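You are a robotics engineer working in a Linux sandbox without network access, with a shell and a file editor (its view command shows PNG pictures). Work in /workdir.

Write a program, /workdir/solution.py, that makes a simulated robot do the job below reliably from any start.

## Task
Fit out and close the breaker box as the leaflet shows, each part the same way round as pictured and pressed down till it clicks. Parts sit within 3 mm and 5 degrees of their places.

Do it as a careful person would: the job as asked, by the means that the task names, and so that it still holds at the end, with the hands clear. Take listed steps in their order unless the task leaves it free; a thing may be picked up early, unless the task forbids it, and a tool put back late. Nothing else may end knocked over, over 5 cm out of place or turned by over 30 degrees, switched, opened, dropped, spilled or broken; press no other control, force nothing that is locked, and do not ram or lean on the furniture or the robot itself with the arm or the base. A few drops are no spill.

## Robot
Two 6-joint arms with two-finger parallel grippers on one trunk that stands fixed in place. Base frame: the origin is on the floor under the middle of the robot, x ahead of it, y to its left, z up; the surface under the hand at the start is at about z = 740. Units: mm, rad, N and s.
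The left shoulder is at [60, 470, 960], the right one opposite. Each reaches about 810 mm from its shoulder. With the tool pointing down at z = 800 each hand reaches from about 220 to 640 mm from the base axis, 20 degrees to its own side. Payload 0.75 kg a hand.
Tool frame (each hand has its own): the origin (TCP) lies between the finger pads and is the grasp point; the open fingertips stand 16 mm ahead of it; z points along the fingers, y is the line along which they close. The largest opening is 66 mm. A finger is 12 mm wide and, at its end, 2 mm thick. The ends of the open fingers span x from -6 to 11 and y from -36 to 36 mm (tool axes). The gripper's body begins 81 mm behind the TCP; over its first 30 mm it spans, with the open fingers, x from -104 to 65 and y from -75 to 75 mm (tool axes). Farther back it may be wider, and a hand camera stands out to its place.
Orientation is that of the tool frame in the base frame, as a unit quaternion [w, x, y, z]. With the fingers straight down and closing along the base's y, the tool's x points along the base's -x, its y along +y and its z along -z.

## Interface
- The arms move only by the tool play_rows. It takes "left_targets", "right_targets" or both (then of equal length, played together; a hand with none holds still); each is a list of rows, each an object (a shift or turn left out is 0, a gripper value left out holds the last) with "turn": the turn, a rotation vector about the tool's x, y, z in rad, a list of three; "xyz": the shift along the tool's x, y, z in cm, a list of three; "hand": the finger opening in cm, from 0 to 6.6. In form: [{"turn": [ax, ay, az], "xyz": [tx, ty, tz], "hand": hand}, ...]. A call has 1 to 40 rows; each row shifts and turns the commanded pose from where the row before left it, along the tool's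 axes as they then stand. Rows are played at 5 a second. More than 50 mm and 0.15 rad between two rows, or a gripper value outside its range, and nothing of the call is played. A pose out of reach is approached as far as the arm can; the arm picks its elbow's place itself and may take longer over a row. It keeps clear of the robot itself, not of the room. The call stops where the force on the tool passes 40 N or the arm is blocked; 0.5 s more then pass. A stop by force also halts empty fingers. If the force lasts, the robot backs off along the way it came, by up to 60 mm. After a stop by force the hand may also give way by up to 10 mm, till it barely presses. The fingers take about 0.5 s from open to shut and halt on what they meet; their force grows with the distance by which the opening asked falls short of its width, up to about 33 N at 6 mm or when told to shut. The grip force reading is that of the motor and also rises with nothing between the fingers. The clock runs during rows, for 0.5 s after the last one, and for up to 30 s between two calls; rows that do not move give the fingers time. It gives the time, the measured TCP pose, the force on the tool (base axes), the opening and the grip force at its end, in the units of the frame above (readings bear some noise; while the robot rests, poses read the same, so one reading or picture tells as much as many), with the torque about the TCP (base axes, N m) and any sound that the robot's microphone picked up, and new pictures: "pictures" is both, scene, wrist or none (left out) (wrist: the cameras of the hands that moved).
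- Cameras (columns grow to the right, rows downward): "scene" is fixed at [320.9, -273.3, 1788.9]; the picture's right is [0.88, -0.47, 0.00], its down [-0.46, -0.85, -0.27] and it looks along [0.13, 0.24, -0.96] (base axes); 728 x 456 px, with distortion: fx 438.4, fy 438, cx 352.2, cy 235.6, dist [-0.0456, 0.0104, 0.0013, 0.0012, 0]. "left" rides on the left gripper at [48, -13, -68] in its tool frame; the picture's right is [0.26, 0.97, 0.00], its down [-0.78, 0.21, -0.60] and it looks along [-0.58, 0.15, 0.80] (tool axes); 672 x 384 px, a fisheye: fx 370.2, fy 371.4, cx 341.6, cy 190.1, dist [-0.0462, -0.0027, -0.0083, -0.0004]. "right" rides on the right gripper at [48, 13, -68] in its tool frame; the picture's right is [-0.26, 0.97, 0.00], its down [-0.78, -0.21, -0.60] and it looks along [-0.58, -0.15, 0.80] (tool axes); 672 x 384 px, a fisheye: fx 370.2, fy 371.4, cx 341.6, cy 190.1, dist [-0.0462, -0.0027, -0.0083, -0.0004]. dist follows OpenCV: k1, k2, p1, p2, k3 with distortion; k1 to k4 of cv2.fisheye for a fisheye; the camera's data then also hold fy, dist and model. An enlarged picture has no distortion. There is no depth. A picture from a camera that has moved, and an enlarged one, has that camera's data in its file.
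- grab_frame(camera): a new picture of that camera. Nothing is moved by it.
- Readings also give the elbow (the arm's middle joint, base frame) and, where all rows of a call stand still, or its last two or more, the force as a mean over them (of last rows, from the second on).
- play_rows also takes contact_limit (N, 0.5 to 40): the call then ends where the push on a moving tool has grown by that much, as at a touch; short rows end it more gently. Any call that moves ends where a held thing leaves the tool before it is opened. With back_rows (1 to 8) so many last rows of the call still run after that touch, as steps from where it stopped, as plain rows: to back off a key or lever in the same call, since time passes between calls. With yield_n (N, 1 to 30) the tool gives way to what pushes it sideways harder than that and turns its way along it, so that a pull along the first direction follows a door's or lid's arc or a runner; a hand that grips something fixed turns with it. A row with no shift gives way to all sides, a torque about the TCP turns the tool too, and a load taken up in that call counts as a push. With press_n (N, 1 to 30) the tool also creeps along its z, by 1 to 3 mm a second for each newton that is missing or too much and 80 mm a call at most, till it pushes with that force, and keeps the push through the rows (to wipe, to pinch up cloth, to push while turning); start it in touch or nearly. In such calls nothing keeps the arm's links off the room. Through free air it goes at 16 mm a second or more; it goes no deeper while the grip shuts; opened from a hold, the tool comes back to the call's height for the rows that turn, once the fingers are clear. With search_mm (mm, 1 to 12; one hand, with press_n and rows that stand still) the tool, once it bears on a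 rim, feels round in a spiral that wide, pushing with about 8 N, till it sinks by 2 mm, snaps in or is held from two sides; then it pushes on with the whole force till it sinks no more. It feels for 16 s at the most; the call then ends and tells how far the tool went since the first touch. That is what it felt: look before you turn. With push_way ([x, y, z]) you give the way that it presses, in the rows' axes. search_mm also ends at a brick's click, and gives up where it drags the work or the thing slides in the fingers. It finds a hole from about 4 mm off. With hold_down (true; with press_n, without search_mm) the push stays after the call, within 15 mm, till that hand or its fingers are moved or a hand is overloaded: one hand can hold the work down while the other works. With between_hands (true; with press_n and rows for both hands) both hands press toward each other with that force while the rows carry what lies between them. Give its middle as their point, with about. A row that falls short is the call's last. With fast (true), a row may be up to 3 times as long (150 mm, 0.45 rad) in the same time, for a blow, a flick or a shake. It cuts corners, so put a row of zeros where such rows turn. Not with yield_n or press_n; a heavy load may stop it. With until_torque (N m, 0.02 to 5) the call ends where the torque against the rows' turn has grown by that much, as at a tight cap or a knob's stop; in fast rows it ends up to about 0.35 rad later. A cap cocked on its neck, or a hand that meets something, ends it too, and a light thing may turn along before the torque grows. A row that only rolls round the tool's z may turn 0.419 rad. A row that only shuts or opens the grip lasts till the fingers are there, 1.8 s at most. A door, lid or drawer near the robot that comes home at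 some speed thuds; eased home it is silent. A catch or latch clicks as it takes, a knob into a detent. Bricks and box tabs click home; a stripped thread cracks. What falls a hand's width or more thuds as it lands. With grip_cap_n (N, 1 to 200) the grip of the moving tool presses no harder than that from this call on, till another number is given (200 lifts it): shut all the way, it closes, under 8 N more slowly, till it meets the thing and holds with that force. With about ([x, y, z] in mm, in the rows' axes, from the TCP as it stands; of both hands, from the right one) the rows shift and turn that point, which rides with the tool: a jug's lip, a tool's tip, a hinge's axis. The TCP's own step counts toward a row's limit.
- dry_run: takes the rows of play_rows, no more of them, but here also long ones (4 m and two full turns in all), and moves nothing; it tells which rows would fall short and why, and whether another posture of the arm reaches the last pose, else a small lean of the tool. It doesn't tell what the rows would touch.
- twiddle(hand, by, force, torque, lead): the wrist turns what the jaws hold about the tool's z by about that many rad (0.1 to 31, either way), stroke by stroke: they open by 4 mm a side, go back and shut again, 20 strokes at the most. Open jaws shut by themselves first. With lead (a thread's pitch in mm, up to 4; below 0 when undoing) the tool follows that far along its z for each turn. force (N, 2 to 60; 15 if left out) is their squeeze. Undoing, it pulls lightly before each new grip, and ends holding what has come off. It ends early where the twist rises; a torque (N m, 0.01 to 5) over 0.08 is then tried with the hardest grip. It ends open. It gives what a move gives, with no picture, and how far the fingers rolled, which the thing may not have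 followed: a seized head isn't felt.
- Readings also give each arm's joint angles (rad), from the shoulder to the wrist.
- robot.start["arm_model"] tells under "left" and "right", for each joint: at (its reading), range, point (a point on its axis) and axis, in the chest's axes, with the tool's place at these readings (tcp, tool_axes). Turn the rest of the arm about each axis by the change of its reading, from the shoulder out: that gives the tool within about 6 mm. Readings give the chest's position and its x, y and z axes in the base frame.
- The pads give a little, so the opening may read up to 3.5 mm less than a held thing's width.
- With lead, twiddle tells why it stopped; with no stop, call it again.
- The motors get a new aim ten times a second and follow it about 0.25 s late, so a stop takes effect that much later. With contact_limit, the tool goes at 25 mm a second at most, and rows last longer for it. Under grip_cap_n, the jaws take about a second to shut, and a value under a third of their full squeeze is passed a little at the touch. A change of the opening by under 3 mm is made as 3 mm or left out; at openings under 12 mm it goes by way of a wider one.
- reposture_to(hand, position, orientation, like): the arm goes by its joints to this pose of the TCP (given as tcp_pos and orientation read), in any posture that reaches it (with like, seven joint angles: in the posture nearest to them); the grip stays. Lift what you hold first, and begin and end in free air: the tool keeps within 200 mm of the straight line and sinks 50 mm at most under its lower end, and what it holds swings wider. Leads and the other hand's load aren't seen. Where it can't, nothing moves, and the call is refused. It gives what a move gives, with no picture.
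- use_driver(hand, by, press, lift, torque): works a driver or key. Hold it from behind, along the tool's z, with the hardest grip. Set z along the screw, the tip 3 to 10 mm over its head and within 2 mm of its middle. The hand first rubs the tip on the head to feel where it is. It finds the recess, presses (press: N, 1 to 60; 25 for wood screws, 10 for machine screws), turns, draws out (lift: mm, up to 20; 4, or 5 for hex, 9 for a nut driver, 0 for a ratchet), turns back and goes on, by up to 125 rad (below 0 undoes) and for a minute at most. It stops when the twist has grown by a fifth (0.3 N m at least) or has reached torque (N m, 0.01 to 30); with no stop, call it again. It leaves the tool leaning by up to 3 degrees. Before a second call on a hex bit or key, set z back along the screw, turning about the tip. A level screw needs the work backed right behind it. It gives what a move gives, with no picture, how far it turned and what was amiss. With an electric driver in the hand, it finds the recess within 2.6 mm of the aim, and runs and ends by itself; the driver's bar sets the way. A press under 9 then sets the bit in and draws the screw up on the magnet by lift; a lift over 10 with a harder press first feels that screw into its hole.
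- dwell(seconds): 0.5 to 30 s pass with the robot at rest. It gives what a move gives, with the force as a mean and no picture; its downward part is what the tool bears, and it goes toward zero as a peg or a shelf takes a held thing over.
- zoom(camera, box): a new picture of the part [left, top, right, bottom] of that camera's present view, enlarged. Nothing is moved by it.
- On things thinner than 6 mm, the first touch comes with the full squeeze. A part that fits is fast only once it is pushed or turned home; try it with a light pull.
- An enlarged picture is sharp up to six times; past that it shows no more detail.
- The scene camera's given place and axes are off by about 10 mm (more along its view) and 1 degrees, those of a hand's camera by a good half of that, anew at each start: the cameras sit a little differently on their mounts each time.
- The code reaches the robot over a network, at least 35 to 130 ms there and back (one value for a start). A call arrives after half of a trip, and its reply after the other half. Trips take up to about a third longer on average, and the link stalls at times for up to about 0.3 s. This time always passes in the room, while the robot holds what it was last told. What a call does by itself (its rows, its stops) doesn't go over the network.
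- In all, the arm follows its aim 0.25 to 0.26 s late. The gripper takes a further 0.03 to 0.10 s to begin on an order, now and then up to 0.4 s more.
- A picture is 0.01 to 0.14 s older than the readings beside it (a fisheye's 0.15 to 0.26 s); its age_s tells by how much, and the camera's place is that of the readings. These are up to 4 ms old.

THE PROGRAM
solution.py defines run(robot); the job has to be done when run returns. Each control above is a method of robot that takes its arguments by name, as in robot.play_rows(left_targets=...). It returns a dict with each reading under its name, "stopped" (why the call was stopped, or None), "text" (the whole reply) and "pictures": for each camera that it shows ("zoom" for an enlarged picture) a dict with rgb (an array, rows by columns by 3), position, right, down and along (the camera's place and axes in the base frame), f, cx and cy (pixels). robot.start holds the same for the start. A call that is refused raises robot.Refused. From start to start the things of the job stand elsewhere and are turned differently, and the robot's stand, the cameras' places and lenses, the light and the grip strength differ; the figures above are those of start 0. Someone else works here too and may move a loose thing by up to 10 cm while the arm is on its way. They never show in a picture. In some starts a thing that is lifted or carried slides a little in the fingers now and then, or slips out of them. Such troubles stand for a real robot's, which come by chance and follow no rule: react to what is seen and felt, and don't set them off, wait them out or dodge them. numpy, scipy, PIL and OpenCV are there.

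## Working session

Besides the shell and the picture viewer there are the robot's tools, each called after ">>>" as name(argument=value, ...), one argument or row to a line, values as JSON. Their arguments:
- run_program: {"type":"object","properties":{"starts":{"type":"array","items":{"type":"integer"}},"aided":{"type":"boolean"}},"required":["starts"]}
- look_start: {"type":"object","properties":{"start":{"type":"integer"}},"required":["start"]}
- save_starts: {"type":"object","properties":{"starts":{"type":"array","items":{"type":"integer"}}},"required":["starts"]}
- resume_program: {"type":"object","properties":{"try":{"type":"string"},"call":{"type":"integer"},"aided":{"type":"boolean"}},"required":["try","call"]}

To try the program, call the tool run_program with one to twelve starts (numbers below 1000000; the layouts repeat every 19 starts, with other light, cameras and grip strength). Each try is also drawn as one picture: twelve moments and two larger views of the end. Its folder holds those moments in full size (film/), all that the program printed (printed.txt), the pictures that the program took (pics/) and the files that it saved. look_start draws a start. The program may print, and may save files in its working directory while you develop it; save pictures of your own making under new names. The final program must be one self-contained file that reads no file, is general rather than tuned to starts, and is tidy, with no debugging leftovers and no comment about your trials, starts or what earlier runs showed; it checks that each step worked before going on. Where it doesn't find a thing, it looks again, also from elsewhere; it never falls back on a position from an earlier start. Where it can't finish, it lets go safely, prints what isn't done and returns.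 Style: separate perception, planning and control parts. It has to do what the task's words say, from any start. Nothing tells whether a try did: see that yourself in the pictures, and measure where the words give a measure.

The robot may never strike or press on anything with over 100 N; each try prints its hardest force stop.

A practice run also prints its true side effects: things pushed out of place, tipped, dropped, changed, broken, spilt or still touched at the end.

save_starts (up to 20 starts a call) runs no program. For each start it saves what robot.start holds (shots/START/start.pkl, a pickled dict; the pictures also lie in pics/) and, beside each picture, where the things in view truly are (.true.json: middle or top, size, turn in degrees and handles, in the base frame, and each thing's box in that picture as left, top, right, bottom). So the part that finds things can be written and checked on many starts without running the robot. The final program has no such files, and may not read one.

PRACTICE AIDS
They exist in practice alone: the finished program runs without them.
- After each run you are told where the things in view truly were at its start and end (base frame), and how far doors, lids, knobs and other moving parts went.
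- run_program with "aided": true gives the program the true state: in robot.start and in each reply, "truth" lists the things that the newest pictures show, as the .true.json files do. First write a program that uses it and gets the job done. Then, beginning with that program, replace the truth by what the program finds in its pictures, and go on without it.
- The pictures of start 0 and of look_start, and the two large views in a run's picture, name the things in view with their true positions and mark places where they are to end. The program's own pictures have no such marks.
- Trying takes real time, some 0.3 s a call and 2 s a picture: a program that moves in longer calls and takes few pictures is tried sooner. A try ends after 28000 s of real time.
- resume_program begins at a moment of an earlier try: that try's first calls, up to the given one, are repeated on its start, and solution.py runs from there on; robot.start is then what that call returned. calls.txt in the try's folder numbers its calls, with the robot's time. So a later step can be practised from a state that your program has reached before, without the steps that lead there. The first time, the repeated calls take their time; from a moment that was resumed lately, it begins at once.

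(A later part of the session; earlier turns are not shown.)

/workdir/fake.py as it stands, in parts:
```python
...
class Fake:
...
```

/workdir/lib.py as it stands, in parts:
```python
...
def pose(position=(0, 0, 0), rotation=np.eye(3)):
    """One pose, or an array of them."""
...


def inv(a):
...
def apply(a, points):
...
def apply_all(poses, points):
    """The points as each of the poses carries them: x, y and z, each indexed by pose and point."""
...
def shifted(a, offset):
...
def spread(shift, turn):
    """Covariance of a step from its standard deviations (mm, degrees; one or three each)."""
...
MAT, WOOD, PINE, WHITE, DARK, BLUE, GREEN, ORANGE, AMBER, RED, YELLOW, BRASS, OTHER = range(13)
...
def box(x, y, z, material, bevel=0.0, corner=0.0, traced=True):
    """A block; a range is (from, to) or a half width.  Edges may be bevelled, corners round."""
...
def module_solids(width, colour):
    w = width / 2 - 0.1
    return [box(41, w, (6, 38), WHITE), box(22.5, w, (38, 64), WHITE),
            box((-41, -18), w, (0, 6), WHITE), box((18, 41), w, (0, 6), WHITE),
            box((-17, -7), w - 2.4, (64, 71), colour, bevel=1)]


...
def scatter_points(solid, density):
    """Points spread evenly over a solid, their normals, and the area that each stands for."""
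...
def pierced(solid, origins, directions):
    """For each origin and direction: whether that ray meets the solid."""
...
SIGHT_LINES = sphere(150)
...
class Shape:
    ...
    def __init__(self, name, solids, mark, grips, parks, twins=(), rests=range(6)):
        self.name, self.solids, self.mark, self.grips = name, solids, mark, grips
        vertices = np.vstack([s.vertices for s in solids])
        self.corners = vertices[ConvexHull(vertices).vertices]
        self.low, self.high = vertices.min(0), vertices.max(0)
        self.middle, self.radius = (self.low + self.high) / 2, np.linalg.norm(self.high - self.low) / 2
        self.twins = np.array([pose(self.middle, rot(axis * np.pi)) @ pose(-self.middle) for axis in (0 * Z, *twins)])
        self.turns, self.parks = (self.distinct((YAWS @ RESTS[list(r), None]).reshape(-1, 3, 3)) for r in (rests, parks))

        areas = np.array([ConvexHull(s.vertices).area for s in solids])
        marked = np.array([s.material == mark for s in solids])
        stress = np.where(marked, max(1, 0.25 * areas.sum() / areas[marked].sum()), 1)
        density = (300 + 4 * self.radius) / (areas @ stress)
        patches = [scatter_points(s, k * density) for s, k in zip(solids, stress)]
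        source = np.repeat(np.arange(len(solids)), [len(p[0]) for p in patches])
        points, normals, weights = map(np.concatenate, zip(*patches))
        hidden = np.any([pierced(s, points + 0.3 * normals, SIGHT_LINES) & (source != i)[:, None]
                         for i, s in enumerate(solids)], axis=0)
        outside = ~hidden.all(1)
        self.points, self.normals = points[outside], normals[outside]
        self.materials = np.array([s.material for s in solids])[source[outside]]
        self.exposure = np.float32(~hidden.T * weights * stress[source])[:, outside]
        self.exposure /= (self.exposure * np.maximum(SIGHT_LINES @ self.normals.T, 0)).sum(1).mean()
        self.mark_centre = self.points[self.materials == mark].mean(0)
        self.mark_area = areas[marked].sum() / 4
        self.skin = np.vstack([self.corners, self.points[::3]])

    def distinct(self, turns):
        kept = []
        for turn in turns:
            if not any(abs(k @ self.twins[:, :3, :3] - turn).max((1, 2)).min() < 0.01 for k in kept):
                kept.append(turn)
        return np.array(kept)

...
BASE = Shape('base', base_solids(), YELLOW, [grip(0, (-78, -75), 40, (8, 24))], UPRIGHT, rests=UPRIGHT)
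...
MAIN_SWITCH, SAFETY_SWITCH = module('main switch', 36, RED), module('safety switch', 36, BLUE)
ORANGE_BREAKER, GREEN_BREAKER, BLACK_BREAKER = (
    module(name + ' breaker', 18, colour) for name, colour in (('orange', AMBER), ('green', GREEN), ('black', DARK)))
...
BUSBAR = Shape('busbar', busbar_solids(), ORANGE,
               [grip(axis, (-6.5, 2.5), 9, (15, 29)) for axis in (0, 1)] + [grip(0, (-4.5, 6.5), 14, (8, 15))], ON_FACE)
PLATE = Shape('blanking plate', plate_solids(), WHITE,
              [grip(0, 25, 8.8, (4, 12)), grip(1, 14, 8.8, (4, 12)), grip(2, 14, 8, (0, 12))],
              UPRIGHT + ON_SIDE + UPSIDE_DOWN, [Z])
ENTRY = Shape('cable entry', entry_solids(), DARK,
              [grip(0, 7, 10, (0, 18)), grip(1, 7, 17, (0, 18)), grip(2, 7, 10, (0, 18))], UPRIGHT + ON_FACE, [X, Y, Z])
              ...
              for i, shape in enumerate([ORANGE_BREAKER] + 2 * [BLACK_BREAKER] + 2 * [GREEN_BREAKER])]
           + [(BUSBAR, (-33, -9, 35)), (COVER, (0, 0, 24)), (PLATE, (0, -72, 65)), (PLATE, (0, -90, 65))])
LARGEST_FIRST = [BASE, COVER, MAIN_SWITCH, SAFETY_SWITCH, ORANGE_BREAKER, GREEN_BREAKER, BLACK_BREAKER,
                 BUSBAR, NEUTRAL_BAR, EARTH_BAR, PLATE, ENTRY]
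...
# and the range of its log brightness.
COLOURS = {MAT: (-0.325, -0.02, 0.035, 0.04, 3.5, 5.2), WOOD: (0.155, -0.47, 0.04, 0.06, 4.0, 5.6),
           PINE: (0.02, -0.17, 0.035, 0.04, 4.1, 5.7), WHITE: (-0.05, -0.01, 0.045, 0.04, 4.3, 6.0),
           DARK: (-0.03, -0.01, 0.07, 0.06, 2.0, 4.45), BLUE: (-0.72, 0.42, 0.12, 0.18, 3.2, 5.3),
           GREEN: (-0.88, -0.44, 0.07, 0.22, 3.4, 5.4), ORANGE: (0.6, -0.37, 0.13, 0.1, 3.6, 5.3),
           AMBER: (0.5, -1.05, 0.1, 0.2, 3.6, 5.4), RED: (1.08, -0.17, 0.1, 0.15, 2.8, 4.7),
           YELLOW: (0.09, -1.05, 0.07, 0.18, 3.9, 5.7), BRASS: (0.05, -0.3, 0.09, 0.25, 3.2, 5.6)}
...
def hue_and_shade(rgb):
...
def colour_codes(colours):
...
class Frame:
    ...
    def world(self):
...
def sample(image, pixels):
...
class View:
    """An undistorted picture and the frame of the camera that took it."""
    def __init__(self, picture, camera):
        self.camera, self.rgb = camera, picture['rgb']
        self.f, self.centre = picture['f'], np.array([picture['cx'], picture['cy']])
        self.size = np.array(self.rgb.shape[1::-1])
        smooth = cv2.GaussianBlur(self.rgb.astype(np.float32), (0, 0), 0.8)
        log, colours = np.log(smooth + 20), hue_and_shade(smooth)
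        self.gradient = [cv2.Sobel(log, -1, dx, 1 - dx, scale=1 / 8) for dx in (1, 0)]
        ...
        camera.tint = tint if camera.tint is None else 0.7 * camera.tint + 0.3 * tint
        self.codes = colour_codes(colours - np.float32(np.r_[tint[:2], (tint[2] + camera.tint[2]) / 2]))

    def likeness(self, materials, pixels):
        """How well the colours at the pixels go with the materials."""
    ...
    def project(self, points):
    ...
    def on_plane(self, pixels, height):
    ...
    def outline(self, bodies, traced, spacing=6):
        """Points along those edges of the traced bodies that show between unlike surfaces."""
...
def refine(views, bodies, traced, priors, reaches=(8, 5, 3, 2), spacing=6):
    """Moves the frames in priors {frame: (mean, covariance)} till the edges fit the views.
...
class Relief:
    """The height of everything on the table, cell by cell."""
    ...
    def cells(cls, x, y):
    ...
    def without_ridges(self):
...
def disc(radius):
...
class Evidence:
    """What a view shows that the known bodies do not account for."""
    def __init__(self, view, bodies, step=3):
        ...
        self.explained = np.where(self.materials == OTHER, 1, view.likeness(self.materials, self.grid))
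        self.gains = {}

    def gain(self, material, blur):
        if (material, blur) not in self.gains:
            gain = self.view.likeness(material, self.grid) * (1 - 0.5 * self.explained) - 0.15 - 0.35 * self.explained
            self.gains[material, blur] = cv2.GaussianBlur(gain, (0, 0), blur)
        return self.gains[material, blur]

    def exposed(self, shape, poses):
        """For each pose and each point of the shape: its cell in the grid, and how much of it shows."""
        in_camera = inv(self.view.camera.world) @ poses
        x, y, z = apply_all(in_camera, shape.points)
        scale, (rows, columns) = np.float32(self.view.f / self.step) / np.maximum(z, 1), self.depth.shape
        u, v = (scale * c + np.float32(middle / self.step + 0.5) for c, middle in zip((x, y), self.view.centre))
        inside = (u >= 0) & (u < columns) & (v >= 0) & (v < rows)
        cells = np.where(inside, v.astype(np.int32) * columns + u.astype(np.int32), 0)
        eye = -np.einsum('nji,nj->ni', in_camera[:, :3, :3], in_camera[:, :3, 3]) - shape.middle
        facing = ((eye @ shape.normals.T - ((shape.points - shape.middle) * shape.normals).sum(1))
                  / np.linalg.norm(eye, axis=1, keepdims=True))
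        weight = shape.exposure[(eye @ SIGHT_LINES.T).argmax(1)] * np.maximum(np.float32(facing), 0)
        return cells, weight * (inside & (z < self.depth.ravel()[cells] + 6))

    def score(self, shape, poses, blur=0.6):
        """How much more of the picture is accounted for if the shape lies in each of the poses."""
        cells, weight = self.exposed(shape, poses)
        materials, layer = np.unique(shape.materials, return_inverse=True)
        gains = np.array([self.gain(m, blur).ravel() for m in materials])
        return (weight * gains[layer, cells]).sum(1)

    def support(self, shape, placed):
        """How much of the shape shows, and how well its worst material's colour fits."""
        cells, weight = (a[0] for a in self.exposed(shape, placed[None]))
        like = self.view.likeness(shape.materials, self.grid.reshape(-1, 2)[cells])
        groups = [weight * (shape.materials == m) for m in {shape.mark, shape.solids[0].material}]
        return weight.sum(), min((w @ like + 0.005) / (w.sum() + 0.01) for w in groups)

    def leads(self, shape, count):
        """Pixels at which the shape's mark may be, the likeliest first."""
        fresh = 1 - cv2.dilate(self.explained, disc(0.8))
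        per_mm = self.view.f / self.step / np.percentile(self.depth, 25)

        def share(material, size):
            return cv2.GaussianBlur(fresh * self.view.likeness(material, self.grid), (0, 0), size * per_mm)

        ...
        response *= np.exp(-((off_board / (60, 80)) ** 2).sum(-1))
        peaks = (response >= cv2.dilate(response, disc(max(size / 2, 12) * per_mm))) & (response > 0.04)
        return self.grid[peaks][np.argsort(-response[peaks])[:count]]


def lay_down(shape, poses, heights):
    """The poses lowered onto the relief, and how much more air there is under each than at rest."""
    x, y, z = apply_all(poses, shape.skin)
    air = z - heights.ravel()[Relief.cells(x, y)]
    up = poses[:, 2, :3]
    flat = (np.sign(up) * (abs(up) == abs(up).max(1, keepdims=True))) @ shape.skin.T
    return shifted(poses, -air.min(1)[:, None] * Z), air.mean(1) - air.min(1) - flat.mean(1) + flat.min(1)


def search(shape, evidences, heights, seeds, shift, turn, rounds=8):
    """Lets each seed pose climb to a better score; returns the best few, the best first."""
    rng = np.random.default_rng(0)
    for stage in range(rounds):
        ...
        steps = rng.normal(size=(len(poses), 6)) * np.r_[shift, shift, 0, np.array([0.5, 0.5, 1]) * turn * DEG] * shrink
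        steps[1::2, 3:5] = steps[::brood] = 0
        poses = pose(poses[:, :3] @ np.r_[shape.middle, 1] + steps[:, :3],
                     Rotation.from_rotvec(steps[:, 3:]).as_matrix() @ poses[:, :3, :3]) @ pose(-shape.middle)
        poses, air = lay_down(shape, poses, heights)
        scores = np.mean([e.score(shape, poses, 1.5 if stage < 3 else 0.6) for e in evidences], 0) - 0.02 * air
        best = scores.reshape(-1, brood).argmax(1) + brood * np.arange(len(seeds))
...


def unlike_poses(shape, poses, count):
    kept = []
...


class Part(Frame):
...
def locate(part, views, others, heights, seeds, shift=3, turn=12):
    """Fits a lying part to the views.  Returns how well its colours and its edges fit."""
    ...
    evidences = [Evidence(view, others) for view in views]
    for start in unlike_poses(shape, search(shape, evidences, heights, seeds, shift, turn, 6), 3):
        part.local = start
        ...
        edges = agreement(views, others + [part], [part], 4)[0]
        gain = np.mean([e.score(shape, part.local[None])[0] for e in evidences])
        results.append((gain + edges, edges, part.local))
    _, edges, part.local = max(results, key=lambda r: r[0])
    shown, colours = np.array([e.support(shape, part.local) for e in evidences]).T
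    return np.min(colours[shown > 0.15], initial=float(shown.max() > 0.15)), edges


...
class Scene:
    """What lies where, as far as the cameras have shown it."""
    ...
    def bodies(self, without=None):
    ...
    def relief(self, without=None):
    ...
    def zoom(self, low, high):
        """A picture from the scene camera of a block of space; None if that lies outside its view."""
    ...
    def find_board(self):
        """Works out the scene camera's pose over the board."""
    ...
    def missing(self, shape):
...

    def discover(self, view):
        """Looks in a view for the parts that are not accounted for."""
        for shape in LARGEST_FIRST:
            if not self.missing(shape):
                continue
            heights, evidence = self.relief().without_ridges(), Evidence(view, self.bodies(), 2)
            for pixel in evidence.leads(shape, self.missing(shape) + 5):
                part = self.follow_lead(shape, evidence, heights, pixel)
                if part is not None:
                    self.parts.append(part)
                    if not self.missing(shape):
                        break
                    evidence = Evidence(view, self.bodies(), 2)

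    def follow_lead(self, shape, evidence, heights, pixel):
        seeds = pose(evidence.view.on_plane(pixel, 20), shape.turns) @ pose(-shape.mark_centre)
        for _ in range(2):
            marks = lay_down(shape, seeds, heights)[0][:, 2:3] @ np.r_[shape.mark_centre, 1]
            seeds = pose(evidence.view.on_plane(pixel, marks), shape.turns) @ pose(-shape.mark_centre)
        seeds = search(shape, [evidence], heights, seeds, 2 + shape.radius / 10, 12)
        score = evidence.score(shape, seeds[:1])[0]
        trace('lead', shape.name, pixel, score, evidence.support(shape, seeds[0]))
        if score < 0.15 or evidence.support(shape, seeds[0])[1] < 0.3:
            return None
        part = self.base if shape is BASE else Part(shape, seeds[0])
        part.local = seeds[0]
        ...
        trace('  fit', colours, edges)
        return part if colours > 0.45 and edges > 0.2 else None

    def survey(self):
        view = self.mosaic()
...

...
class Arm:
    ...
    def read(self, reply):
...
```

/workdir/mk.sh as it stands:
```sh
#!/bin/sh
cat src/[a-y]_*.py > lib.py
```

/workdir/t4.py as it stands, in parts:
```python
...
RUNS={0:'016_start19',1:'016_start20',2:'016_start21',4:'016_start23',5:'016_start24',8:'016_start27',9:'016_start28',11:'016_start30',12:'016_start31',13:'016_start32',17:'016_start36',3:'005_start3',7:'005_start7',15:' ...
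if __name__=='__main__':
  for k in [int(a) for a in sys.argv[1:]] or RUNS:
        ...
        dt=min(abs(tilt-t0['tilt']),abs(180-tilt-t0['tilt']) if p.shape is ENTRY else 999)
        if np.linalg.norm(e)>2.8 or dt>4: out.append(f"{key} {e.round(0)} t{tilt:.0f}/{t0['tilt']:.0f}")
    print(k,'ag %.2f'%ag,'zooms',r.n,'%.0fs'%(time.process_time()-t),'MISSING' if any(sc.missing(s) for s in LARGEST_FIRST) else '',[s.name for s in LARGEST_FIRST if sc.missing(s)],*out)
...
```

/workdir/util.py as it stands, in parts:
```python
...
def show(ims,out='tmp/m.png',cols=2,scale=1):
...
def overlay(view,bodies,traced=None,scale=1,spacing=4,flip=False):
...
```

```bash
cd /workdir && cat > tmp/t5.py <<'E'
import sys; sys.path.insert(0,'/workdir')
from t4 import *
r=Fake(RUNS[8]); sc=Scene(r); sc.find_board(); ims=[]; H=sc.relief().without_ridges()
for sh,c in((MAIN_SWITCH,(146,285,18)),(SAFETY_SWITCH,(169,200,16)),(PLATE,(-140,-431,1)),(ENTRY,(-176,-97,2))):
    c=np.array(c,float); v=View(sc.zoom(c-50,c+50),sc.camera); p=Part(sh,pose(c)); e=Evidence(v,sc.bodies())
    seeds=search(sh,[e],H,pose(c,sh.turns)@pose(-sh.middle),4,12); print(locate(p,[v],sc.bodies(),H,seeds),p.middle,p.world[2,:3])
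    u=v.project(c).astype(int)*2; 
    im=overlay(v,sc.bodies()+[p],[p],2,3); ims.append(im[u[1]-250:u[1]+250,u[0]-250:u[0]+250] if sh.radius>40 else cv2.resize(im[u[1]-125:u[1]+125,u[0]-125:u[0]+125],None,fx=2,fy=2))
    m=v.project(apply(p.world,sh.mark_centre)).astype(int); print((hue_and_shade(v.rgb)-sc.camera.tint)[m[1]-6:m[1]+7:4,m[0]-4:m[0]+5:4].reshape(4,-1))
show(ims,cols=2)
E
python3 tmp/t5.py
```

```text
(0.4885533, 0.6084789659534614) [146.38 285.34  17.79] [-0.01 -1.    0.  ]
[[ 1.21 -0.16  3.99  1.05 -0.11  4.19  0.74 -0.34  4.28]
 [ 1.24 -0.14  3.92  0.98 -0.12  3.9   0.04 -0.02  5.34]
 [ 0.39 -0.06  4.51 -0.02 -0.01  5.47 -0.04 -0.01  5.46]
 [-0.03 -0.01  5.46 -0.04 -0.01  5.46 -0.04 -0.01  5.46]]
(0.38200688, 0.5255843139823912) [169.59 199.91  14.93] [-0.11 -0.98 -0.17]
[[-0.04 -0.02  5.38 -0.05 -0.02  5.38 -0.04 -0.02  5.38]
 [-0.04 -0.02  5.38 -0.04 -0.02  5.37 -0.04 -0.02  5.38]
 [-0.04 -0.02  5.38 -0.05 -0.02  5.38 -0.04 -0.02  5.39]
 [-0.04 -0.02  5.37 -0.04 -0.02  5.39 -0.04 -0.02  5.38]]
(0.5721615, 0.43598842461061343) [-140.53 -432.1     0.54] [-0.01  1.    0.01]
[[-0.08  0.02  5.08 -0.05  0.01  5.36 -0.06  0.01  5.46]
 [-0.06  0.01  5.44 -0.06  0.01  5.41 -0.07  0.01  5.2 ]
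 [-0.02 -0.07  4.89 -0.04 -0.01  5.28 -0.06  0.01  5.33]
 [ 0.06 -0.19  4.58  0.06 -0.17  4.6   0.04 -0.18  4.55]]
(0.8568511, 0.39761153075832656) [-176.37  -93.99    9.14] [0.7  0.7  0.14]
[[-0.06  0.04  4.49 -0.08  0.05  4.69 -0.09  0.06  4.68]
 [-0.05  0.06  4.48 -0.08  0.06  4.68 -0.08  0.06  4.67]
 [-0.06  0.05  4.47 -0.08  0.05  4.53 -0.09  0.06  4.67]
 [-0.06  0.04  4.48 -0.08  0.06  4.48 -0.08  0.05  4.67]]
```

View /workdir/tmp/m.png

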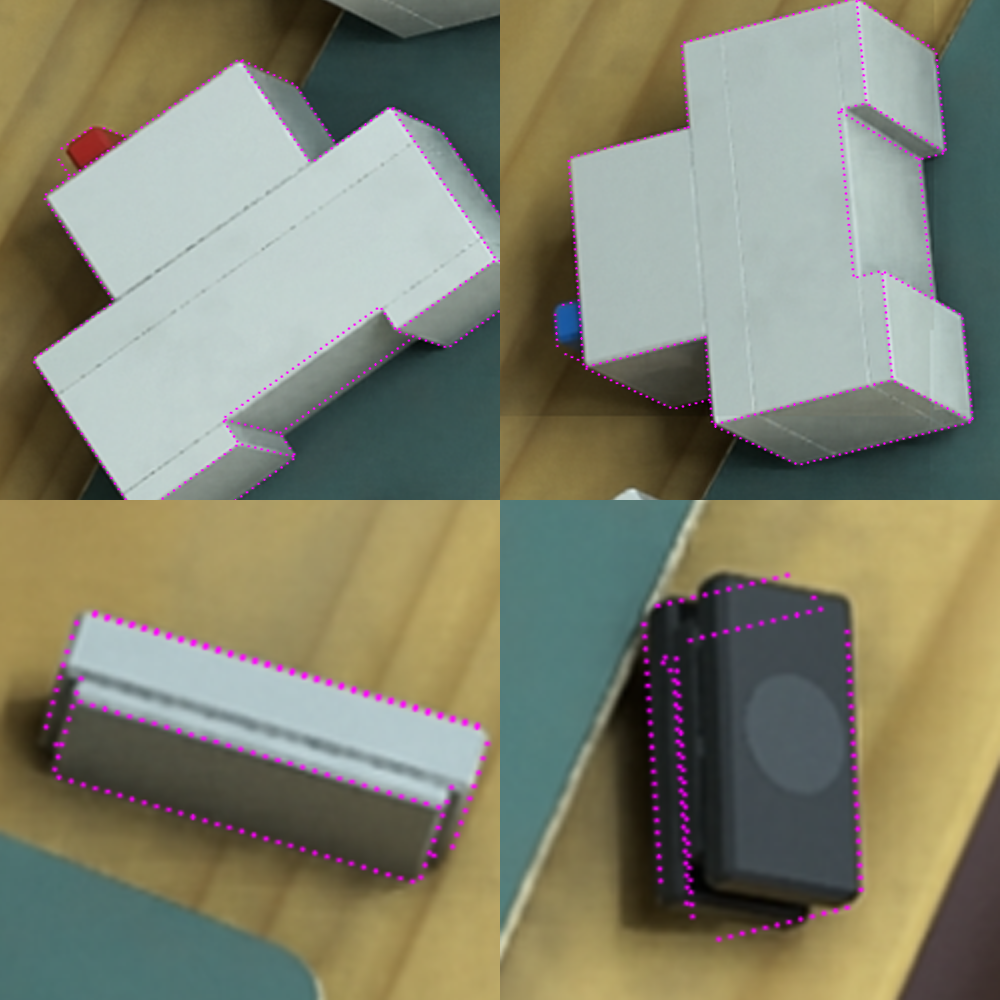

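```bash
cd /workdir && cat > tmp/t6.py <<'E'
import sys; sys.path.insert(0,'/workdir')
from t4 import *
ims=[]
for k,sh,c in((1,MAIN_SWITCH,(75,345,0)),(15,SAFETY_SWITCH,(75,215,0)),(1,GREEN_BREAKER,(-65,330,0))):
    r=Fake(RUNS[k]); sc=Scene(r); sc.find_board(); c=np.array(c,float); v=View(sc.zoom(c-[50,50,0],c+[50,50,70]),sc.camera); p=Part(sh,pose(c))
    refine([v],sc.bodies()+[p],[p],{p:(p.local,spread((2,2,.1),(.1,.1,2)))})
    for z in (71,38):
        xs=np.arange(45,-45,-0.2); ys=np.arange(22,-22,-0.2); P=apply(p.world,xs[:,None,None]*X+ys[:,None]*Y+z*Z); im=sample(v.rgb,v.project(P))
        for x in range(-40,41,10):
            for y in range(-20,21,10): cv2.drawMarker(im,(int((22-y)*5),int((45-x)*5)),(255,0,255),0,5)
        ims.append(im)
show(ims,cols=6)
E
python3 tmp/t6.py
```

```text
(no output)
```

View /workdir/tmp/m.png

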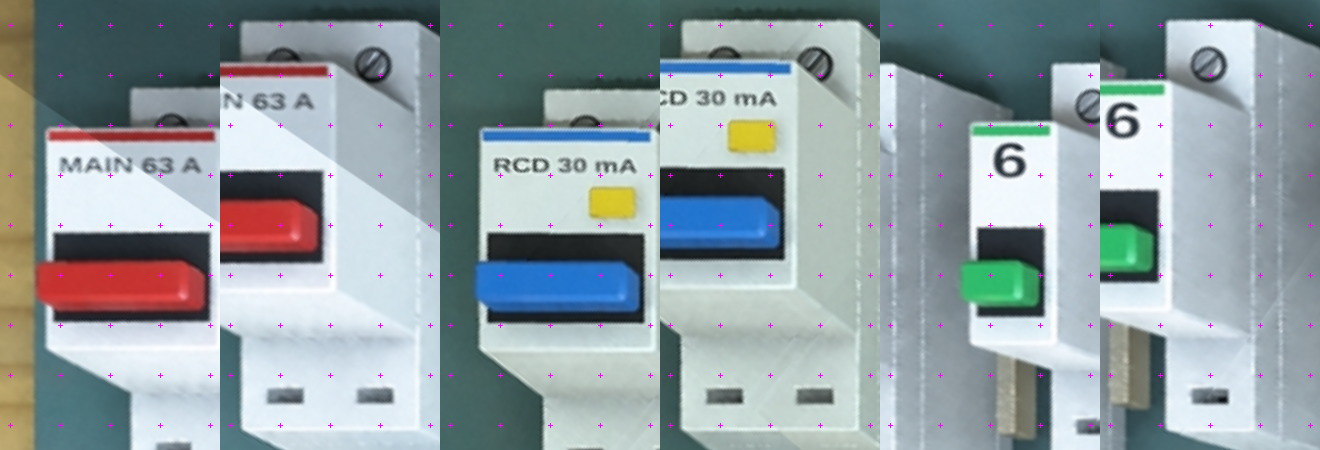

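```bash
cd /workdir && cat > ed.py <<'E'
def sub(path,*pairs):
    import glob
    path=glob.glob(f'/workdir/src/{path}_*.py')[0] if len(path)==1 else path
    s=open(path).read()
    for a,b in zip(pairs[::2],pairs[1::2]):
        assert s.count(a)==1,(path,s.count(a),a)
        s=s.replace(a,b)
    open(path,'w').write(s)
def span(path,start,end,new):
    import glob
    path=glob.glob(f'/workdir/src/{path}_*.py')[0] if len(path)==1 else path
    s=open(path).read(); assert s.count(start)==1,(s.count(start),start); i=s.index(start); j=s.index(end,i+1) if end else len(s)
    open(path,'w').write(s[:i]+new+s[j:])
E
python3 - <<'E'
from ed import *
sub('b',"box((-17, -7), w - 2.4, (64, 71), colour, bevel=1)","box((-16.5, -7.5), w - 2.6, (64, 70.7), colour, bevel=1)","(BUSBAR, (-33, -9, 35))","(BUSBAR, (-35, -9, 35))")
sub('d',"0.07, 0.06, 2.0, 4.45)","0.07, 0.06, 2.0, 4.6)","0.04, 0.06, 4.0, 5.6)","0.04, 0.06, 3.6, 5.6)","0.035, 0.04, 3.5, 5.2)","0.035, 0.04, 3.3, 5.2)")
span('e','def lay_down','def search','''def lay_down(shape, poses, heights):
    """The poses lowered onto the relief, and how far (rad) the part could still tip from each."""
    x, y, z = apply_all(poses, shape.skin)
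    air = z - heights.ravel()[Relief.cells(x, y)]
    drop = air.min(1, keepdims=True)
    air, x, y = air - drop + 0.3, x - x.mean(1, keepdims=True), y - y.mean(1, keepdims=True)
    slopes = [(c * x + s * y) / air for c, s in ((1, 0), (0.5, 0.87), (-0.5, 0.87))]
    prop = np.min([np.minimum(s.max(1), -s.min(1)) for s in slopes], axis=0)
    return shifted(poses, -drop * Z), np.arctan2(1, np.maximum(prop, 1))


''')
sub('e',"poses, air = lay_down","poses, tipping = lay_down","- 0.02 * air","- 0.3 * tipping","seeds, shift, turn, 6), 3)","seeds, shift, turn, 6), 4)")
sub('f',"support(shape, seeds[0])[1] < 0.3","support(shape, seeds[0])[1] < 0.1","colours > 0.45 and edges > 0.2","colours > 0.25 and edges > 0.22")
E
./mk.sh; python3 t4.py
```

```text
0 ag 0.44 zooms 27 21s  [] black [ 6. -0.  0.] t1/0
1 ag 0.34 zooms 32 21s MISSING ['black breaker'] busbar [ 1.  0. -1.] t7/0 cable [-0.  1. -1.] t91/96
2 ag 0.40 zooms 28 16s  []
4 ag 0.43 zooms 27 16s  [] black [6. 0. 1.] t1/0 busbar [ 3. -0. -0.] t5/0
5 ag 0.41 zooms 27 16s  [] black [8. 0. 1.] t1/0 cable [ 188. -183.   40.] t15/0
8 ag 0.40 zooms 29 22s  [] cable [-1. -2. -3.] t90/120
9 ag 0.34 zooms 33 27s MISSING ['orange breaker', 'cable entry'] blanking [-51. 234.  -8.] t179/0 blanking [-15.  55.  -0.] t180/0
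11 ag 0.33 zooms 29 20s  [] cover [0. 9. 1.] t1/0 black [6. 1. 0.] t1/0
12 ag 0.37 zooms 29 19s  [] black [-5. -0.  6.] t89/0
13 ag 0.44 zooms 30 23s  []
17 ag 0.36 zooms 28 17s  [] blanking [-1.  1. -2.] t83/42 cable [ 186. -111.   43.] t87/0
3 ag 0.40 zooms 28 22s  [] black [-7.  0.  6.] t89/0
7 ag 0.34 zooms 31 28s  [] cover [-3.  7.  7.] t0/0 black [-0.  0.  2.] t5/0 busbar [-0. -0.  0.] t5/0 blanking [ 2. -6. -7.] t2/23 cable [183. -91.  51.] t108/0
15 ag 0.35 zooms 32 22s  [] busbar [ 2. -2. -0.] t178/0 cable [-0.  0. -1.] t90/80
14 ag 0.40 zooms 27 21s  [] black [5. 0. 0.] t1/0 cable [ 1.  0. -0.] t84/90
```

```bash
cd /workdir && awk '/=====/{k=$2} (k==9||(k==1&&/black/)||(k==17&&/cable/)||(k==5&&/cable/)){printf "%s%s", (/fit/?"":"\n"k" "),$0; f=1; next} f&&/fit/{printf "%s",$0} {f=0}' tmp/t4.log | cut -c1-90
```

```text
1 lead black breaker [964. 166.] 0.81 1.29 0.78  fit 0.92 0.55
1 lead black breaker [766. 130.] 0.54 1.35 0.82  fit 0.65 0.09
1 lead black breaker [484. 456.] 0.96 1.35 0.66  fit 0.43 0.19
1 lead black breaker [948. 204.] 0.56 0.99 0.24  fit 0.07 0.04
1 lead black breaker [554. 470.] 0.93 1.35 0.63  fit 0.47 0.17
1 lead black breaker [686. 470.] 0.96 1.31 0.71  fit 0.61 0.11
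1 lead black breaker [698. 472.] 0.96 1.31 0.72  fit 0.59 0.11
5 lead cable entry [144. 306.] 0.53 1.17 0.74  fit 0.78 0.27
5 lead cable entry [350. 110.] 0.52 0.86 0.90  fit 0.89 0.52
9 ===== 9
9 lead cover [176. 332.] 1.10 1.61 0.83  fit 0.81 0.56
9 lead main switch [920. 422.] 0.78 1.09 0.40  fit 0.42 0.57
9 lead safety switch [732. 382.] 0.86 1.14 0.88  fit 0.79 0.51
9 lead orange breaker [858. 162.] 0.73 1.33 0.62  fit 0.62 0.09
9 lead orange breaker [854. 194.] 0.72 1.32 0.57  fit 0.60 0.08
9 lead orange breaker [348. 342.] 0.02 0.39 0.50
9 lead green breaker [748. 160.] 0.74 1.34 0.78  fit 0.78 0.09
9 lead green breaker [908. 162.] 0.75 1.11 0.88  fit 0.85 0.38
9 lead green breaker [750. 194.] 0.73 1.33 0.79  fit 0.82 0.46
9 lead black breaker [854. 170.] 0.76 1.25 0.67  fit 0.68 0.06
9 lead black breaker [960. 160.] 0.77 1.09 0.88  fit 0.88 0.47
9 lead black breaker [916. 202.] 0.74 1.24 0.65  fit 0.63 0.06
9 lead black breaker [946. 198.] 0.47 1.00 0.24  fit 0.21 0.03
9 lead black breaker [842. 198.] 0.79 1.25 0.87  fit 0.84 0.08
9 lead black breaker [804. 160.] 0.84 1.34 0.85  fit 0.89 0.50
9 lead busbar [514. 122.] 0.61 1.02 0.79  fit 0.80 0.49
9 lead neutral bar [392. 148.] 0.89 1.34 0.86  fit 0.86 0.55
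9 lead earth bar [256. 168.] 0.37 0.61 0.79  fit 0.82 0.38
9 lead blanking plate [828. 194.] 0.98 1.27 0.98  fit 0.99 0.07
9 lead blanking plate [442.  56.] 0.42 1.11 0.63  fit 0.62 0.37
9 lead blanking plate [826. 138.] 0.95 1.27 0.97  fit 0.99 0.04
9 lead blanking plate [268. 100.] 0.39 1.15 0.66  fit 0.63 0.38
9 lead cable entry [996. 388.] 0.15 0.89 0.36
9 lead cable entry [734. 374.] -0.15 0.60 0.29
9 lead cable entry [816. 198.] 0.14 1.07 0.36
9 lead cable entry [844. 200.] 0.15 1.07 0.36
9 lead cable entry [964. 168.] 0.00 0.00 0.50
9 lead cable entry [804. 168.] 0.12 0.88 0.39
9 lead cable entry [856. 170.] 0.08 0.52 0.42
17 lead cable entry [144. 302.] 0.44 1.19 0.66  fit 0.70 0.30
17 lead cable entry [284. 108.] 0.47 0.82 0.89  fit 0.90 0.53
```

View /workdir/tmp/det9.png

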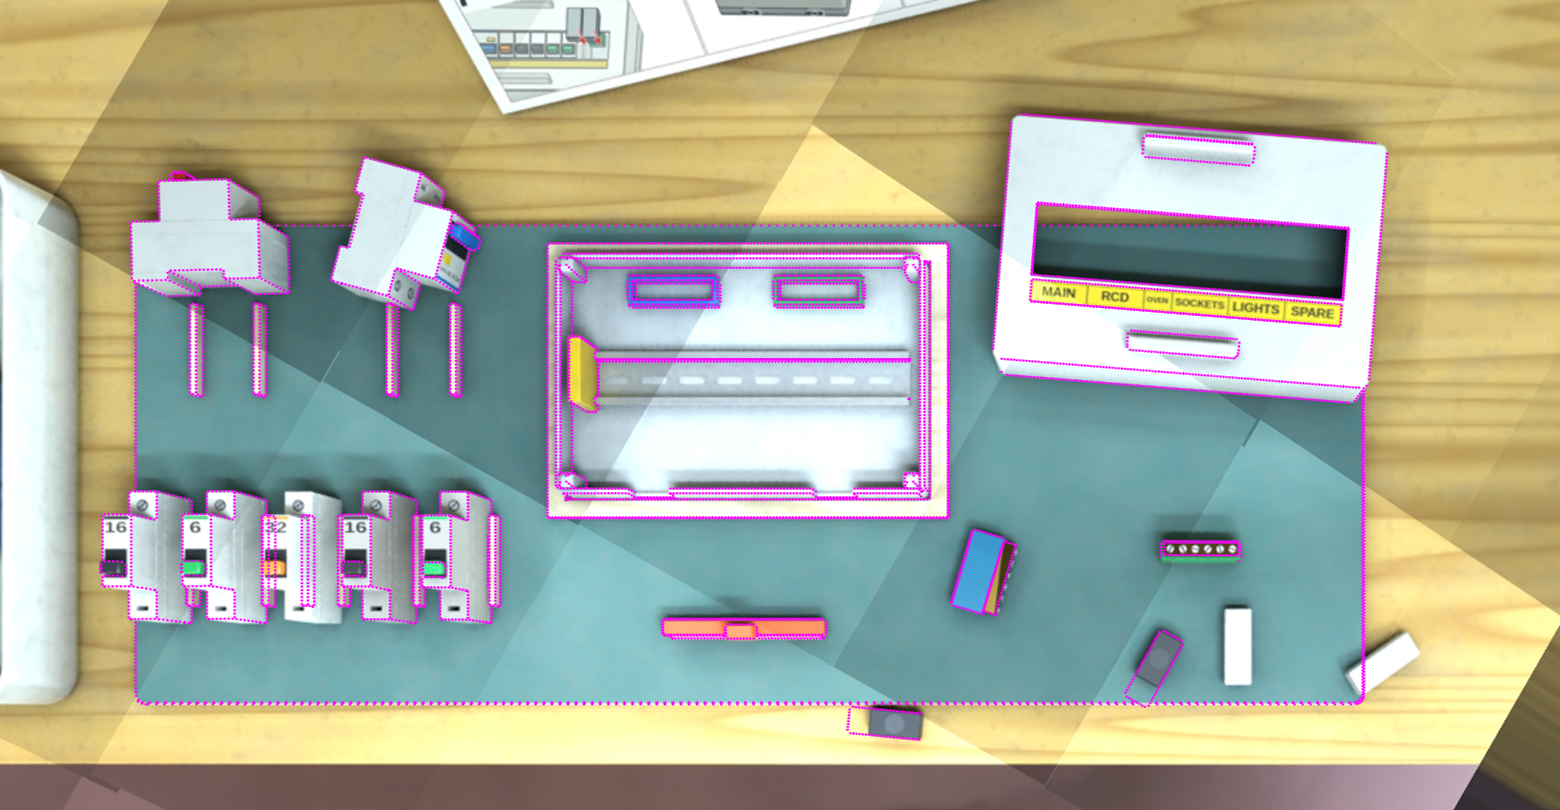

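```bash
cd /workdir && python3 - <<'E'
from ed import *
sub('b',"            box((-16.5, -7.5), w - 2.6","            box((-18.5, -1), w - 2, (64, 64.1), DARK), box((-16.5, -7.5), w - 2.6")
span('b','        areas = np.array([ConvexHull(s.vertices).area','    def distinct','''        self.sample_faces()
        self.sample_edges()
        self.mark_centre = self.points[self.materials == mark].mean(0)
        self.skin = np.vstack([self.corners, self.edge_points])

    def hidden(self, points, directions):
        return np.any([pierced(s, points, directions) for s in self.solids], axis=0).T

    def sample_faces(self):
        """Points on the surface, and for each line of sight the share that each has in what shows."""
        areas = np.array([ConvexHull(s.vertices).area for s in self.solids])
        materials = np.array([s.material for s in self.solids])
        self.mark_area = areas[materials == self.mark].sum() / 4
        stress = np.where(materials == materials[0], 1, max(1, 0.04 * areas.sum() / self.mark_area))
        density = (200 + 4 * self.radius) / (areas @ stress)
        patches = [scatter_points(s, k * density) for s, k in zip(self.solids, stress)]
        source = np.repeat(np.arange(len(areas)), [len(p[0]) for p in patches])
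        points, normals, weights = map(np.concatenate, zip(*patches))
        seen = ~self.hidden(points + 0.05 * normals, SIGHT_LINES) | (abs(SIGHT_LINES @ normals.T) < 0.05)
        outside = seen.mean(0) > 0.1
        self.points, self.normals, self.materials = points[outside], normals[outside], materials[source[outside]]
        self.exposure = np.float32(seen * weights * stress[source])[:, outside]
        self.exposure /= (self.exposure * np.maximum(SIGHT_LINES @ self.normals.T, 0)).sum(1).mean()

    def sample_edges(self):
        """Points on the edges, and for each line of sight the share that each has in the outline."""
        rows, spacing = [], 2 + self.radius / 8
        for solid in self.solids:
            low, high = solid.vertices.min(0), solid.vertices.max(0)
            for axis, a, b in itertools.product(range(3), (-1, 1), (-1, 1)):
                out, along, count = np.roll([0, a, b], axis), np.eye(3)[axis], round((high - low)[axis] / spacing)
                rows += [((low + high + (out + t * along) * (high - low)) / 2, along, out)
                         for t in np.linspace(-1, 1, 2 * count + 1)[1::2]]
        points, along, out = np.array(rows).transpose(1, 0, 2)
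        front, back = (~self.hidden(points + 0.05 * out, way * SIGHT_LINES) for way in (1, -1))
        sharp = (front & back).mean(0) > 0.08
        self.edge_points, self.edge_axes = points[sharp], along[sharp].argmax(1)
        self.edge_exposure = np.float32(front * (0.3 + 0.7 * back))[:, sharp]
        self.edge_exposure /= self.edge_exposure.sum(1, keepdims=True)

''')
sub('d','''        self.codes = colour_codes(colours - np.float32(np.r_[tint[:2], (tint[2] + camera.tint[2]) / 2]))
''','''        colours -= np.float32(np.r_[tint[:2], (tint[2] + camera.tint[2]) / 2])
        colours[cv2.inRange(smooth, (232,) * 3, (256,) * 3) > 0] = *COLOURS[WHITE][:2], 5.6
        self.codes = colour_codes(colours)
''')
span('e','    def gain(','    def support','''    def gain(self, material, blur):
        if (material, blur) not in self.maps:
            gain = self.view.likeness(material, self.grid) * (1 - 0.5 * self.explained) - 0.15 - 0.35 * self.explained
            self.maps[material, blur] = cv2.GaussianBlur(gain, (0, 0), blur)
        return self.maps[material, blur]

    def edges(self, blur):
        """For each of eight directions: how near each cell is to an edge that runs that way."""
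        if blur not in self.maps:
            gu, gv = self.view.gradient
            uu, uv, vv = (cv2.blur(cv2.transform(p, np.ones((1, 3))), (self.step | 1,) * 2)[::self.step, ::self.step]
                          [:self.depth.shape[0], :self.depth.shape[1]] for p in (gu * gu, gu * gv, gv * gv))
            layers = []
            for angle in np.arange(8) * np.float32(np.pi / 8):
                across = np.float32(np.sin(angle) ** 2 * uu - np.sin(2 * angle) * uv + np.cos(angle) ** 2 * vv)
                contrast = np.sqrt(np.maximum(6 * across - 5 * (uu + vv), 0))
                layers.append(cv2.GaussianBlur(cv2.dilate(contrast / (contrast + 0.1), disc(blur)), (0, 0), blur))
            self.maps[blur] = np.reshape(layers, (8, -1))
        return self.maps[blur]

    def cells(self, in_camera, points):
        """For each pose and point: its cell in the grid, whether it shows there, and its ray."""
        x, y, z = apply_all(in_camera, points)
        x, y, (rows, columns) = x / np.maximum(z, 1), y / np.maximum(z, 1), self.depth.shape
        u, v = (np.float32(self.view.f / self.step) * c + np.float32(middle / self.step + 0.5)
                for c, middle in zip((x, y), self.view.centre))
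        inside = (u >= 0) & (u < columns) & (v >= 0) & (v < rows)
        cells = (v.astype(np.int32) * columns + u.astype(np.int32)) * inside
        return cells, inside & (z < self.depth.ravel()[cells] + 6), x, y

    def viewpoints(self, shape, poses):
        in_camera = inv(self.view.camera.world) @ poses
        eye = -np.einsum('nji,nj->ni', in_camera[:, :3, :3], in_camera[:, :3, 3]) - shape.middle
        return np.float32(in_camera), eye, (eye @ SIGHT_LINES.T).argmax(1)

    def exposed(self, shape, poses):
        """For each pose and each point of the shape's faces: its cell, and how much of it shows."""
        in_camera, eye, line = self.viewpoints(shape, poses)
        cells, shows, _, _ = self.cells(in_camera, shape.points)
        planes = np.c_[shape.normals, ((shape.middle - shape.points) * shape.normals).sum(1)]
        facing = np.float32(np.c_[eye, np.ones(len(eye))] / np.linalg.norm(eye, axis=1)[:, None]) @ np.float32(planes.T)
        return cells, shape.exposure[line] * np.maximum(facing, 0) * shows

    def colour_score(self, shape, poses, blur=0.6):
        """How much more of the picture is accounted for if the shape lies in each of the poses."""
        cells, weight = self.exposed(shape, poses)
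        materials, layer = np.unique(shape.materials, return_inverse=True)
        gains = np.array([self.gain(m, blur).ravel() for m in materials])
        return (weight * gains[layer, cells]).sum(1) / (0.5 + 0.5 * weight.sum(1))

    def edge_score(self, shape, poses, blur):
        in_camera, _, line = self.viewpoints(shape, poses)
        cells, shows, x, y = self.cells(in_camera, shape.edge_points)
        dx, dy, dz = in_camera[:, :3, shape.edge_axes].transpose(1, 0, 2)
        direction = (np.arctan2(dy - y * dz, dx - x * dz) * (8 / np.pi) + 16.5).astype(np.int32) & 7
        return (shape.edge_exposure[line] * np.where(shows, self.edges(blur)[direction, cells], 0.15)).sum(1)

    def score(self, shape, poses, blur=0.6):
        return self.colour_score(shape, poses, blur) + self.edge_score(shape, poses, blur)

''')
sub('e',"self.gains = {}","self.maps = {}","e.score(shape, part.local[None])","e.colour_score(shape, part.local[None])",
"steps[1::2, 3:5] = steps[::brood] = 0","steps[::2 if stage > rounds - 7 else 1, 3:5] = steps[::brood] = 0",
"poses[:, :3] @ np.r_[shape.middle, 1]","poses[:, :3] @ np.r_[shape.mark_centre, 1]","@ poses[:, :3, :3]) @ pose(-shape.middle)","@ poses[:, :3, :3]) @ pose(-shape.mark_centre)",
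"    _, edges, part.local = max(","    total, edges, part.local = max(","> 0.15)), edges","> 0.15)), edges, total")
span('f','    def discover(','    def survey','''    def discover(self, view):
        """Looks in a view for the parts that are not accounted for."""
        for shape in LARGEST_FIRST:
            if not self.missing(shape):
                continue
            heights, evidence = self.relief().without_ridges(), Evidence(view, self.bodies(), 2)
            guesses = [guess_poses(shape, evidence, heights, pixel)
                       for pixel in evidence.leads(shape, self.missing(shape) + 4)]
            for score, seeds in sorted(guesses, key=lambda guess: -guess[0]):
                trace('lead', shape.name, seeds[0][:3, 3].round(), score)
                if score > 0.4 and self.missing(shape):
                    self.confirm(shape, view, heights, seeds)

    def confirm(self, shape, view, heights, seeds):
        part = self.base if shape is BASE else Part(shape, seeds[0])
        part.local = seeds[0]
        part.close_up = self.zoom(part.middle - shape.radius, part.middle + shape.radius * (X + Y))
        views = [View(part.close_up, self.camera)] if part.close_up else []
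        views += [view] if view.camera.parent or not views else []
        colours, edges, total = locate(part, views, self.bodies(), heights, seeds)
        trace('  fit', colours, edges, total)
        if colours > 0.25 and edges > 0.22:
            self.parts.append(part)

''')
sub('e','def unlike_poses','''def guess_poses(shape, evidence, heights, pixel):
    """The best score for the shape with its mark near a pixel, and the poses that come near it."""
    level = 20
    for _ in range(3):
        seeds = pose(evidence.view.on_plane(pixel, level), shape.turns) @ pose(-shape.mark_centre)
        level = lay_down(shape, seeds, heights)[0][:, 2:3] @ np.r_[shape.mark_centre, 1]
    seeds = search(shape, [evidence], heights, seeds, 2 + shape.points[shape.materials == shape.mark].std(0).max() / 3, 12)
    return evidence.score(shape, seeds[:1])[0], seeds


def unlike_poses''',"(response > 0.04)","(response > max(0.04, 0.2 * response.max()))")
sub('t4.py',"        if np.linalg.norm(e)>2.8 or dt>4: out.append(","        if np.linalg.norm(e)>2.8 or dt>5: BAD.append(crop(sc,p,k)); out.append(","if __name__","""BAD=[]
def crop(sc,p,k):
    v=View(p.close_up,sc.camera); r=1.2*p.shape.radius*v.f/(inv(sc.camera.world)@p.world)[2,3]; s=150/r; im=overlay(v,sc.bodies(),[p],s,5/s); u=v.project(p.middle)*s
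    im=cv2.getRectSubPix(im,(300,300),tuple(u)); cv2.putText(im,f'{k} {p.shape.name}',(3,14),0,0.5,(255,0,0)); return im
if __name__""")
open('t4.py','a').write("  if BAD: show(BAD[:15],cols=5)\n")
E
./mk.sh; python3 t4.py
```

```text
0 ag 0.44 zooms 30 20s  []
1 ag 0.34 zooms 27 20s  [] blanking [-1.  0.  4.] t64/0
2 ag 0.40 zooms 29 19s  [] blanking [-1. -1.  3.] t97/0
4 ag 0.43 zooms 32 21s  [] blanking [-1. -1.  3.] t88/0 cable [276. 660.  -8.] t1/0
5 ag 0.41 zooms 31 21s  [] blanking [381. 568.  -8.] t178/0 cable [111. 644.  -3.] t0/76 cable [ 183. -177.   50.] t15/0
8 ag 0.40 zooms 30 21s  [] green [-5. -1.  7.] t90/0 blanking [ 41. 505.   0.] t179/0 cable [-1. -1. -2.] t87/120
9 ag 0.32 zooms 27 19s  [] blanking [-1. -0.  0.] t10/15 cable [-1. -1.  4.] t8/90
11 ag 0.33 zooms 28 19s  [] cover [-1.  1.  3.] t1/0
12 ag 0.37 zooms 30 19s  [] cover [-0.  1.  3.] t0/0 blanking [104. 786.  -7.] t170/0
13 ag 0.44 zooms 31 19s  []
17 ag 0.36 zooms 30 19s  [] blanking [115. 783.  -7.] t172/0 cable [340. 643.  -2.] t4/94 cable [ 183. -109.   47.] t8/0
3 ag 0.40 zooms 30 21s  [] cable [ 128. -210.   49.] t20/90
7 ag 0.34 zooms 34 25s MISSING ['black breaker'] main [ 2. -2. -2.] t1/0 blanking [ 30. 755.  -8.] t0/0 cable [181. -96.  48.] t104/0
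15 ag 0.35 zooms 27 22s  [] blanking [-0. -0.  4.] t76/0
14 ag 0.40 zooms 31 23s  [] cover [-1.  1.  3.] t0/0 blanking [-1. -1.  2.] t20/0 blanking [375. 444.  -8.] t179/0
```

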